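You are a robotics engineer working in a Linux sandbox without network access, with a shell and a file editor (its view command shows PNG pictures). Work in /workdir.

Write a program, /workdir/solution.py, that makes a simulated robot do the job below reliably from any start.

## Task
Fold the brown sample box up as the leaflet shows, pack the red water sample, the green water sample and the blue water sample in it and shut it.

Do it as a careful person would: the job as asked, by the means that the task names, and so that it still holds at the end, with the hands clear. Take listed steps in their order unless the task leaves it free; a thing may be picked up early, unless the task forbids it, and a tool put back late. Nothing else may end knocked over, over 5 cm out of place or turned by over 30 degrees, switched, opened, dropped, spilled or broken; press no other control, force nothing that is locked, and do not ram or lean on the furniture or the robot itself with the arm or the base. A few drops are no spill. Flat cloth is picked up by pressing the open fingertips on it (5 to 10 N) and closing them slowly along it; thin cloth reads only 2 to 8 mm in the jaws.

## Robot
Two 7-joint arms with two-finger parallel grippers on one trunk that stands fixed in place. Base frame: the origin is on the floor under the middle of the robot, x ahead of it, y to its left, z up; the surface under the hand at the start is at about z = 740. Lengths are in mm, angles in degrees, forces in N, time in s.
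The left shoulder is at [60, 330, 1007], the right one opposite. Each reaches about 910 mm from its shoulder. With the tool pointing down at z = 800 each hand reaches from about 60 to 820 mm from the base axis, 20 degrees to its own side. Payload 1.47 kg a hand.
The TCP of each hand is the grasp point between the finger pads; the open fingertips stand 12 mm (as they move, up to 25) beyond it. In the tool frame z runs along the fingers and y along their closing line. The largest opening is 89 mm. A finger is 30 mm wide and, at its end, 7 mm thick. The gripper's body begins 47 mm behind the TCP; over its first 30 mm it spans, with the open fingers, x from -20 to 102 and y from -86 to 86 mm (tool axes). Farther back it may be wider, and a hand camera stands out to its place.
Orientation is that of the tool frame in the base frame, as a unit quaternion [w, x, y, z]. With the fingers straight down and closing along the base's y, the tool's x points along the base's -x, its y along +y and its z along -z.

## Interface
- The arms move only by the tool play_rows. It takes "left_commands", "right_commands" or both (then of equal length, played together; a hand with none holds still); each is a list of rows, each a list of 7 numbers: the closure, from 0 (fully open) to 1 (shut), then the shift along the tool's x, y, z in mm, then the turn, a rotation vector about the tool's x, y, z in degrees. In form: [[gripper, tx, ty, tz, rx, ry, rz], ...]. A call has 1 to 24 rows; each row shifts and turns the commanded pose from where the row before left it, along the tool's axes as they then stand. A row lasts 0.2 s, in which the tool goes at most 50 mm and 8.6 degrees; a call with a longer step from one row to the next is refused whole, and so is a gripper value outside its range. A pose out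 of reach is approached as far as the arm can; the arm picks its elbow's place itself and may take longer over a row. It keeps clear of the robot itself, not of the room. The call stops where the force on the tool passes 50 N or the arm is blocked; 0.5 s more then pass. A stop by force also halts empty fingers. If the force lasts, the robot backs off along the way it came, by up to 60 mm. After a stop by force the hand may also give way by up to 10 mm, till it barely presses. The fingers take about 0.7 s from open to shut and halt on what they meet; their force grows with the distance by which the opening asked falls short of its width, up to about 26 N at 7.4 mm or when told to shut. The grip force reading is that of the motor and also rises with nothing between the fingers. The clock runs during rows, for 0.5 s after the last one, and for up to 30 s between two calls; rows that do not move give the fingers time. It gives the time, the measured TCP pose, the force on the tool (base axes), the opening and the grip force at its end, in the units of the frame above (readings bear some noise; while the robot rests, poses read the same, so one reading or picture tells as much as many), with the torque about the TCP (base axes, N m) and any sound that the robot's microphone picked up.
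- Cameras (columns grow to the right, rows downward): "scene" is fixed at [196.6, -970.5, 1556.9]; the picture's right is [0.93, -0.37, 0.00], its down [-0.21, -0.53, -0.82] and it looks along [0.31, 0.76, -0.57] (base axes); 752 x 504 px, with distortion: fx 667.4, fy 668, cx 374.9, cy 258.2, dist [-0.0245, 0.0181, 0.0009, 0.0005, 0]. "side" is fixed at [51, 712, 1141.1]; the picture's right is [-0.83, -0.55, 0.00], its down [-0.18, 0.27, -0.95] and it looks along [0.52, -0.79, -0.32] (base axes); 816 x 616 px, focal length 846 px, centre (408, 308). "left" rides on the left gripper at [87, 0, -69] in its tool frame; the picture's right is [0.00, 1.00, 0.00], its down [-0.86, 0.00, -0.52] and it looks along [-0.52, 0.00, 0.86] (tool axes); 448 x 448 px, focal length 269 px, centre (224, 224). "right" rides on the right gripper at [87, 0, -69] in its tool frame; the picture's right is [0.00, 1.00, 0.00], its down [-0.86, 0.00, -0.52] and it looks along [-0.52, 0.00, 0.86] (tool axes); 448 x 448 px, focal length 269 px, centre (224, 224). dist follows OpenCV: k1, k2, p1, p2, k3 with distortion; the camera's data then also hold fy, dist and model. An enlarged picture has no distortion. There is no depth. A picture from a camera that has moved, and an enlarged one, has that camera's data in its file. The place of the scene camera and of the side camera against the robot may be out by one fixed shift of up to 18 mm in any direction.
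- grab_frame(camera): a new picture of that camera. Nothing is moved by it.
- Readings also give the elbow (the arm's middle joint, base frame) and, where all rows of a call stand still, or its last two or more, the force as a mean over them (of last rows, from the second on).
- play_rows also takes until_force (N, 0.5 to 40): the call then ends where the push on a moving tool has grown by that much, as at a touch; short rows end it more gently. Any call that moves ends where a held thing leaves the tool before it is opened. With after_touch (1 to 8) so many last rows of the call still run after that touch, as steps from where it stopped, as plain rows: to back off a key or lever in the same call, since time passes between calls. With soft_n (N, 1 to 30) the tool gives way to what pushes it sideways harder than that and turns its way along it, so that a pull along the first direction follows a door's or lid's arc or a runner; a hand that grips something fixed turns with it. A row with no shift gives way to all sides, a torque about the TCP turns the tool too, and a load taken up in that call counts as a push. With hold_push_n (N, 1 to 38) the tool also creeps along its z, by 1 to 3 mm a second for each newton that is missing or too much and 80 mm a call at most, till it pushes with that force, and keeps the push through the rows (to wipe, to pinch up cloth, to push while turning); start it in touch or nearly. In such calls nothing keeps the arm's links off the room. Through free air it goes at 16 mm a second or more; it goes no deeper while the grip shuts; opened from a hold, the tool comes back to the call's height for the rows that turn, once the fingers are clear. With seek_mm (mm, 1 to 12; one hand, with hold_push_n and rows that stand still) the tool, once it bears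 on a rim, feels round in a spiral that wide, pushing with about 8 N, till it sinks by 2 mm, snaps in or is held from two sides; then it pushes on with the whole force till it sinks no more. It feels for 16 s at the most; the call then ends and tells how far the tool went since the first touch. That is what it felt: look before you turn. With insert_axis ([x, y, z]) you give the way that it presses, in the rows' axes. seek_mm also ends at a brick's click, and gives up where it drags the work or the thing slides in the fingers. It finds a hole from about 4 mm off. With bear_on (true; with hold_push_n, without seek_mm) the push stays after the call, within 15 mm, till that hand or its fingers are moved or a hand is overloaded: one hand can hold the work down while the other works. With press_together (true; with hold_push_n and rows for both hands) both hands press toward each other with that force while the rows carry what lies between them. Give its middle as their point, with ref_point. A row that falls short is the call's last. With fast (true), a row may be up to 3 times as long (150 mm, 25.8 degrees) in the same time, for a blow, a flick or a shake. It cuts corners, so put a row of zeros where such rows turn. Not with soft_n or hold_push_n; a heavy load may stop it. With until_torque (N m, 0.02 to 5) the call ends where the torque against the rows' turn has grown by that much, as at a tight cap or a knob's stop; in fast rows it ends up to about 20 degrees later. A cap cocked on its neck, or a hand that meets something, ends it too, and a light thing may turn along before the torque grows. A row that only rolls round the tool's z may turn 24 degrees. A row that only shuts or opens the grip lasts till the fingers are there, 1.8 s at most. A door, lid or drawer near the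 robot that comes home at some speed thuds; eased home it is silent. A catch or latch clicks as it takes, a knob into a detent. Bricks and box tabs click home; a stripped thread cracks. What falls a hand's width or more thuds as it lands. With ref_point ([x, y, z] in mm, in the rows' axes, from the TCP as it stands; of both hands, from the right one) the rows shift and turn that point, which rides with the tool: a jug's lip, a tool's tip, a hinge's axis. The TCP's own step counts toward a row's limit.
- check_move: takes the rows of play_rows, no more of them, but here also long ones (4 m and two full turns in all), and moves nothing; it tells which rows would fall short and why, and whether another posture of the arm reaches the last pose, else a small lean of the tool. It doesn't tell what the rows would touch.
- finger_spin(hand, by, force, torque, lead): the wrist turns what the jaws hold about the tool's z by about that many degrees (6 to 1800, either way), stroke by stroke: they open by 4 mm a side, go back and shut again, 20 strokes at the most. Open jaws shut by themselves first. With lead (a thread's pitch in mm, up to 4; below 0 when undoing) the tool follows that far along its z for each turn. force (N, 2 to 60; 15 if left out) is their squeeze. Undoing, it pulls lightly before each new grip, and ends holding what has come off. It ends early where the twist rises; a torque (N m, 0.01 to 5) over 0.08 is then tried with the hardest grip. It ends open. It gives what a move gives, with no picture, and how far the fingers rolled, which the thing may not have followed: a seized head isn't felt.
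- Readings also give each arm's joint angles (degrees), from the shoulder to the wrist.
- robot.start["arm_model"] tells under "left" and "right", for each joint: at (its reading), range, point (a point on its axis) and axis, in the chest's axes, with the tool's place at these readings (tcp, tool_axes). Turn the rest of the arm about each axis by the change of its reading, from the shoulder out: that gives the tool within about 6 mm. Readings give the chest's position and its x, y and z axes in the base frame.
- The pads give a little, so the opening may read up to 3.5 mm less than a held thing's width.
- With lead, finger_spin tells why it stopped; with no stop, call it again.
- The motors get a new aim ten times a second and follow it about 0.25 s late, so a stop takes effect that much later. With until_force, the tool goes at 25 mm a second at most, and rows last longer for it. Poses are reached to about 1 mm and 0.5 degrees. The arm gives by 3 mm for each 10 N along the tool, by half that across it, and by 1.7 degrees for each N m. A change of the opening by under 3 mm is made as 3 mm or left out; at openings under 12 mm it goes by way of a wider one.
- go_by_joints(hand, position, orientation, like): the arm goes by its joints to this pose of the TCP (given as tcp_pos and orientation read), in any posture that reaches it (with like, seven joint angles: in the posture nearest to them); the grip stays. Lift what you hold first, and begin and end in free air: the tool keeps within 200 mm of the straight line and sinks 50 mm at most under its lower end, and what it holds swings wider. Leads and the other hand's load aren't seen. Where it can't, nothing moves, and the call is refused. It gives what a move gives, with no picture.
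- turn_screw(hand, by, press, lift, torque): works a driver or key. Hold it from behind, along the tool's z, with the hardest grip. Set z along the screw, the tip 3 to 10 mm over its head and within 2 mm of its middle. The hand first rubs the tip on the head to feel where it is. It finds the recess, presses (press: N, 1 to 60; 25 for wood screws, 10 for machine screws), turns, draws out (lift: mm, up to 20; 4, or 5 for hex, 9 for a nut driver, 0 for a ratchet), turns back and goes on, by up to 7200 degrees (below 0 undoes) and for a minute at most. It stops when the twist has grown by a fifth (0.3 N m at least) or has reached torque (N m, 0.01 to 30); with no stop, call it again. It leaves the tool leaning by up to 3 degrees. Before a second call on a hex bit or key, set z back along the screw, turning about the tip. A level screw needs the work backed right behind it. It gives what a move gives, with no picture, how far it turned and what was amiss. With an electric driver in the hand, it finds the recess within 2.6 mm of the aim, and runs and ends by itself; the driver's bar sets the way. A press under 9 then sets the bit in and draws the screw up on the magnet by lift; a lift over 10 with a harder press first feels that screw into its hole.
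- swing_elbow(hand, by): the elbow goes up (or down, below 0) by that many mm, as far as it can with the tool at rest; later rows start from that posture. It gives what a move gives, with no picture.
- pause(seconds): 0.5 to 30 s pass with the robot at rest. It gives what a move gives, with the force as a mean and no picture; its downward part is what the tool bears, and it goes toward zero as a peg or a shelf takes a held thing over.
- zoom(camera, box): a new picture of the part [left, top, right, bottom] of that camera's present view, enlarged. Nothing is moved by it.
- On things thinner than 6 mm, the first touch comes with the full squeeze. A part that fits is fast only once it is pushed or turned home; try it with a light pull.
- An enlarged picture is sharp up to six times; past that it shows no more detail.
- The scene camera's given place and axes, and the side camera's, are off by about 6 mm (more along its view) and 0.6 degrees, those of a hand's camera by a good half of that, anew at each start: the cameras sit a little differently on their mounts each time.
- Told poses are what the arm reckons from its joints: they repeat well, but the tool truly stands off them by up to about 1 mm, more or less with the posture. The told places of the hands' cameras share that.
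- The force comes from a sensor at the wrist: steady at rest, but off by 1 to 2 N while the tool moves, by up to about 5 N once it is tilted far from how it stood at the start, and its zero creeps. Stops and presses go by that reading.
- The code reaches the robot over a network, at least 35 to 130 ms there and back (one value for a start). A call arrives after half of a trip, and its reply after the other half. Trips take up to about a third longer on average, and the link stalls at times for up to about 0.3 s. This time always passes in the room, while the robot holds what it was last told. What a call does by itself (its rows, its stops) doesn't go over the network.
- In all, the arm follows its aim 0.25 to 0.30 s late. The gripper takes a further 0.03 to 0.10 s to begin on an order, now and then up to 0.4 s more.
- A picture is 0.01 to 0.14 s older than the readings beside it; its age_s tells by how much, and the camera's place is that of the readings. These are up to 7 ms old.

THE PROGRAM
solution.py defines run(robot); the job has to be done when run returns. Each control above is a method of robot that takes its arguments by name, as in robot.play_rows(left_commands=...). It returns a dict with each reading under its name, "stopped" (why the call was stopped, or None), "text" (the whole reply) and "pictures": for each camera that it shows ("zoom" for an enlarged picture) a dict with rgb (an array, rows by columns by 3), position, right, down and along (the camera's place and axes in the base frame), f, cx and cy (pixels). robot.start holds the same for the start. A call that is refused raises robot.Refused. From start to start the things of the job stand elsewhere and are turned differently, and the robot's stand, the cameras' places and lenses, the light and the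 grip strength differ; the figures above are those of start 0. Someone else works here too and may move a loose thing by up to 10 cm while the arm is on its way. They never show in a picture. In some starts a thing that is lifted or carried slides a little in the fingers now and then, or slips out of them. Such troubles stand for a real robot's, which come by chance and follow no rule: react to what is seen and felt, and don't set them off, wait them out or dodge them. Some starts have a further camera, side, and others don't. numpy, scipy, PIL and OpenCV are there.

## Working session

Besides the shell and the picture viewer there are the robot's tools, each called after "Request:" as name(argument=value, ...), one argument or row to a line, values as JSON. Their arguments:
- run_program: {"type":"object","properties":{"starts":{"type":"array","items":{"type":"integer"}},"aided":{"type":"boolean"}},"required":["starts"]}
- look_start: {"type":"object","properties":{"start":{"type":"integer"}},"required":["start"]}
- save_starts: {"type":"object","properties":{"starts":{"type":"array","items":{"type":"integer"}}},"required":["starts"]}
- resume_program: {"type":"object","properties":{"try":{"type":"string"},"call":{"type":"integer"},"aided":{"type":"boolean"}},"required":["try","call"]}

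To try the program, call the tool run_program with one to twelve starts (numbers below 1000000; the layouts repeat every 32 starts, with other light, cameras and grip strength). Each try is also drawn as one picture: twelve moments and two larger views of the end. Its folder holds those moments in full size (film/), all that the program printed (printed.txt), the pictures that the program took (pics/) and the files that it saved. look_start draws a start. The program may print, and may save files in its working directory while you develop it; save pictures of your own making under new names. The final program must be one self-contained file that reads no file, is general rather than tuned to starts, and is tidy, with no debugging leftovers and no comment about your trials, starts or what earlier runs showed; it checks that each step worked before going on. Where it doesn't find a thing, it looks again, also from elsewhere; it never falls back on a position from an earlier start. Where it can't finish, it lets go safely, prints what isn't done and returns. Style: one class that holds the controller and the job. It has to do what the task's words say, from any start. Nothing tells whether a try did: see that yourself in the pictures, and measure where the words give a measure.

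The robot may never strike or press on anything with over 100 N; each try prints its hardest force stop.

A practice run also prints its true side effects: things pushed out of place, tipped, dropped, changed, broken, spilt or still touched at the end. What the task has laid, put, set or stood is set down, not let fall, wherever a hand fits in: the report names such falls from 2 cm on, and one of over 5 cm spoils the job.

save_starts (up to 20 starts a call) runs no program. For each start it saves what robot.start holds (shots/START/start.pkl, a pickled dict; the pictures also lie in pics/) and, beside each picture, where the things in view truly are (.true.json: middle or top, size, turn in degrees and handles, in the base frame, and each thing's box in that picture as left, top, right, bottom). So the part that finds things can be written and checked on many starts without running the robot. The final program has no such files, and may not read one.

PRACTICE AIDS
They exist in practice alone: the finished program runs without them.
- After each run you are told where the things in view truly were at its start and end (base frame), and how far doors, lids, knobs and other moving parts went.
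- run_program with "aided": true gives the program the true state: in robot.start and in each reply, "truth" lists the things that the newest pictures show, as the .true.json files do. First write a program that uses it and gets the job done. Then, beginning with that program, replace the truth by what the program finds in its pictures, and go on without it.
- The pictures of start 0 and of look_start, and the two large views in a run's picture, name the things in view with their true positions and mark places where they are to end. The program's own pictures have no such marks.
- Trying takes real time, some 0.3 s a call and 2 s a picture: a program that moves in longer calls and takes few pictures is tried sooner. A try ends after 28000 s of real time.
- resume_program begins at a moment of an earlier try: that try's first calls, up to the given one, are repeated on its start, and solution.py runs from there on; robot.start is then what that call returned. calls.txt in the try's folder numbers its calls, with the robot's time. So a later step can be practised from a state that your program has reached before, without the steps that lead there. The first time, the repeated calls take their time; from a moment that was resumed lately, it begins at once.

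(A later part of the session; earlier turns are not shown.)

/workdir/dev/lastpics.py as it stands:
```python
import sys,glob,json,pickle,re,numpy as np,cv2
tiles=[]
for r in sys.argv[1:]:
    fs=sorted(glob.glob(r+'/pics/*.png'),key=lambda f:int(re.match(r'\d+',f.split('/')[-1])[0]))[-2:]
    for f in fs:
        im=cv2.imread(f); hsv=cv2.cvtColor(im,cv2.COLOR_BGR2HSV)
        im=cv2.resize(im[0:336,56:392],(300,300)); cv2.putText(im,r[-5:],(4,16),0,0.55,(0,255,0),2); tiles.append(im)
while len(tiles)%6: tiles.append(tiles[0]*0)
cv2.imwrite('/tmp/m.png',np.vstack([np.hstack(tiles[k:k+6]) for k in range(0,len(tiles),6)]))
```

```bash
cd /workdir && cmp solution.py old/final_v12.py && echo same && python3 -m py_compile solution.py && python3 dev/lastpics.py runs/077_* ; ls -la /tmp/m.png; wc -l solution.py; grep -n -i -E "open\(|imwrite|pickle|truth|np\.save|start [0-9]|trial" solution.py | head
```

```text
same
-rw-r--r-- 1 agent agent 2840227 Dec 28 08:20 /tmp/m.png
1878 solution.py
839:        def score(trial):
840:            return self.rim_match(views, dict(zip(creases, trial)))[0] - 0.4 * np.minimum(np.abs(trial - first), 25).sum()
846:            trials = [trial for trial in angles + np.outer(sweep, way) if np.all((least <= trial) & (trial < 112))]
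847:            angles = max([angles, *trials], key=score)
```

```bash
cd /workdir && ls runs | tail -30; cat dev/lastpics.py
```

```text
074_start4104
074_start4105
074_start4107
074_start4119
074_start4124
074_start4125
074_start4126
075_start3081
076_start5138
076_start5139
076_start5140
076_start5141
076_start5142
076_start5144
076_start5145
076_start5146
076_start5147
076_start5151
077_start640000
077_start640035
077_start640071
077_start640106
077_start640140
077_start640173
077_start640206
077_start640239
077_start640272
077_start640305
077_start640343
077_start640356
import sys,glob,json,pickle,re,numpy as np,cv2
tiles=[]
for r in sys.argv[1:]:
    fs=sorted(glob.glob(r+'/pics/*.png'),key=lambda f:int(re.match(r'\d+',f.split('/')[-1])[0]))[-2:]
    for f in fs:
        im=cv2.imread(f); hsv=cv2.cvtColor(im,cv2.COLOR_BGR2HSV)
        im=cv2.resize(im[0:336,56:392],(300,300)); cv2.putText(im,r[-5:],(4,16),0,0.55,(0,255,0),2); tiles.append(im)
while len(tiles)%6: tiles.append(tiles[0]*0)
cv2.imwrite('/tmp/m.png',np.vstack([np.hstack(tiles[k:k+6]) for k in range(0,len(tiles),6)]))
```

View /tmp/m.png

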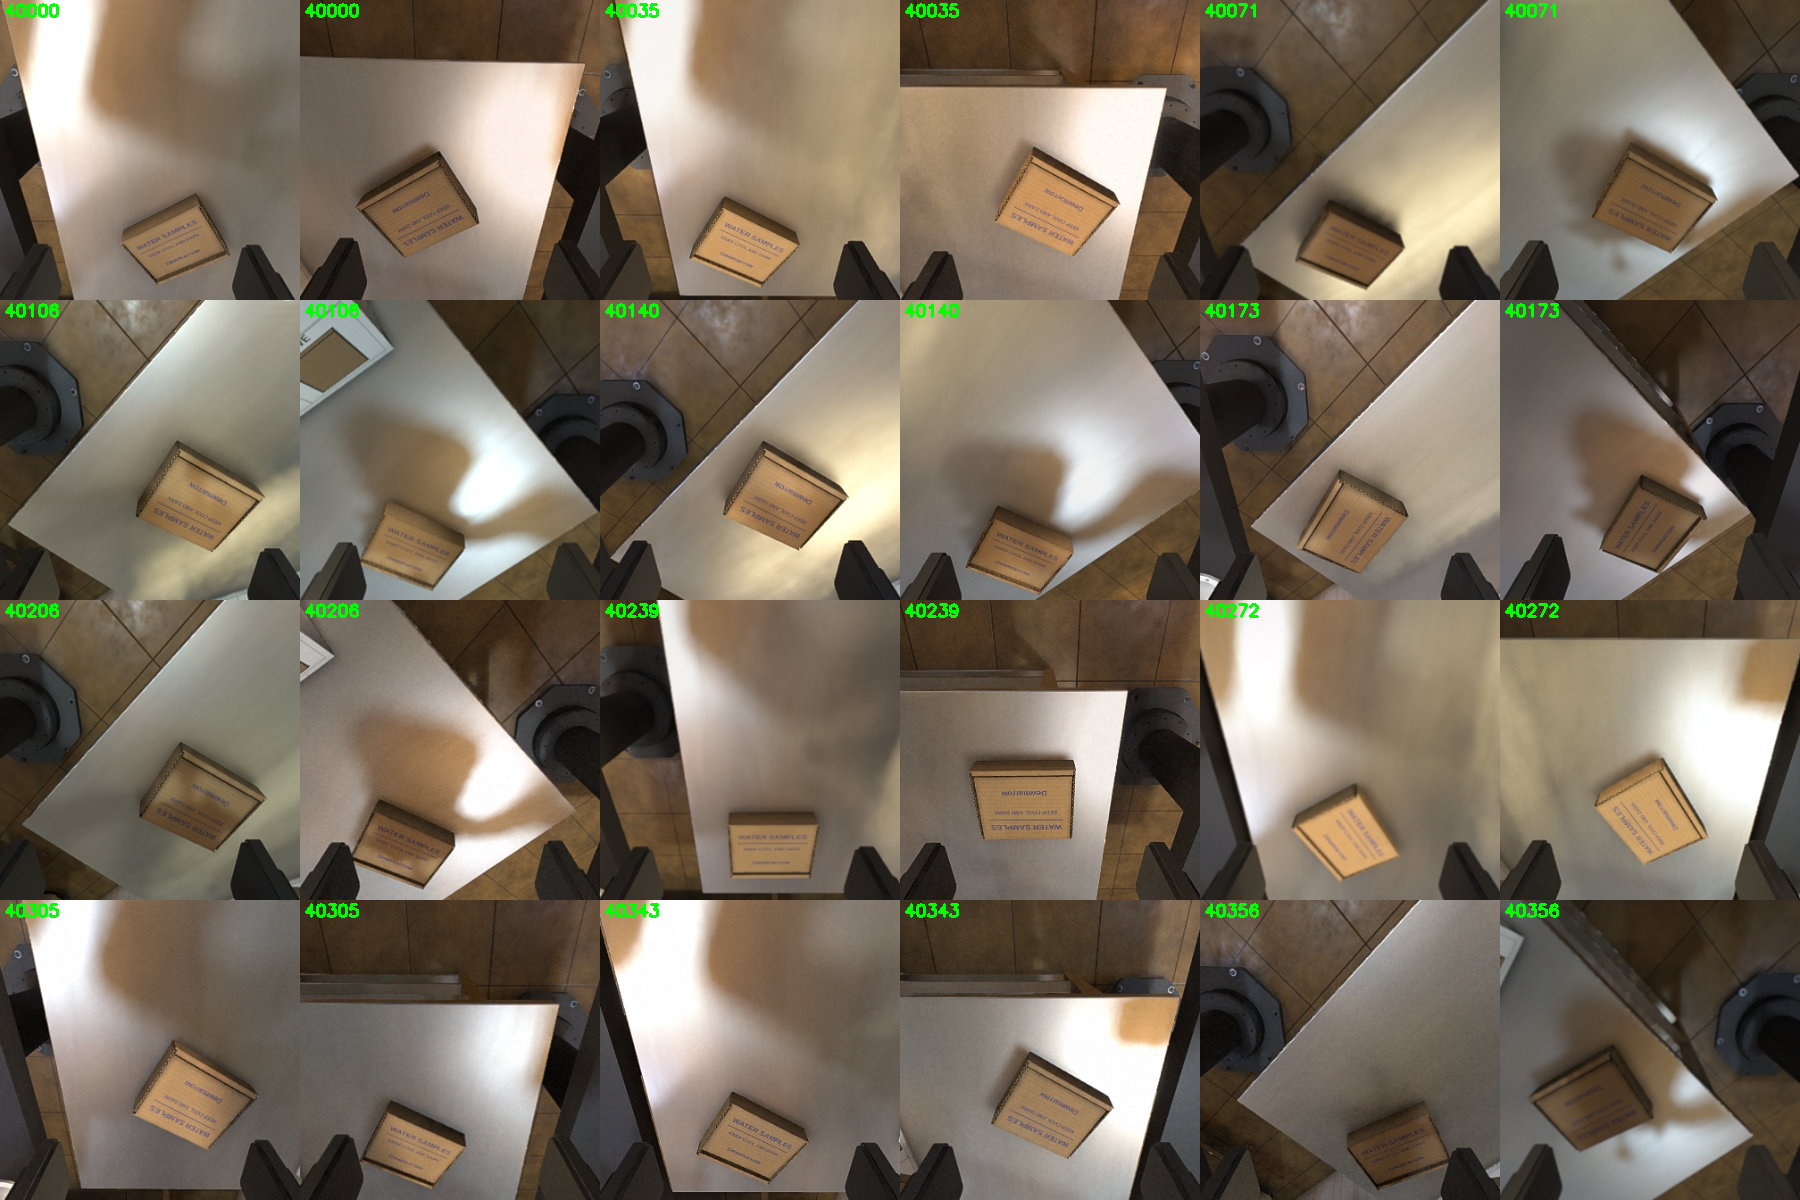

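```bash
cd /workdir && for r in runs/077_*; do echo "== $r"; tail -n 4 $r/printed.txt; done; echo; cat runs/077_start640071/printed.txt; grep -n -i -E "stop|block" runs/077_start640071/calls.txt | head -20
```

```text
== runs/077_start640000
The box is folded, packed and shut.
== runs/077_start640035
The box is folded, packed and shut.
== runs/077_start640071
While trying to fold the wall top: the right hand is blocked.
The box is folded, packed and shut.
== runs/077_start640106
The box is folded, packed and shut.
== runs/077_start640140
The box is folded, packed and shut.
== runs/077_start640173
The box is folded, packed and shut.
== runs/077_start640206
The box is folded, packed and shut.
== runs/077_start640239
The box is folded, packed and shut.
== runs/077_start640272
The box is folded, packed and shut.
== runs/077_start640305
The box is folded, packed and shut.
== runs/077_start640343
The box is folded, packed and shut.
== runs/077_start640356
The box is folded, packed and shut.

While trying to fold the wall top: the right hand is blocked.
The box is folded, packed and shut.
```

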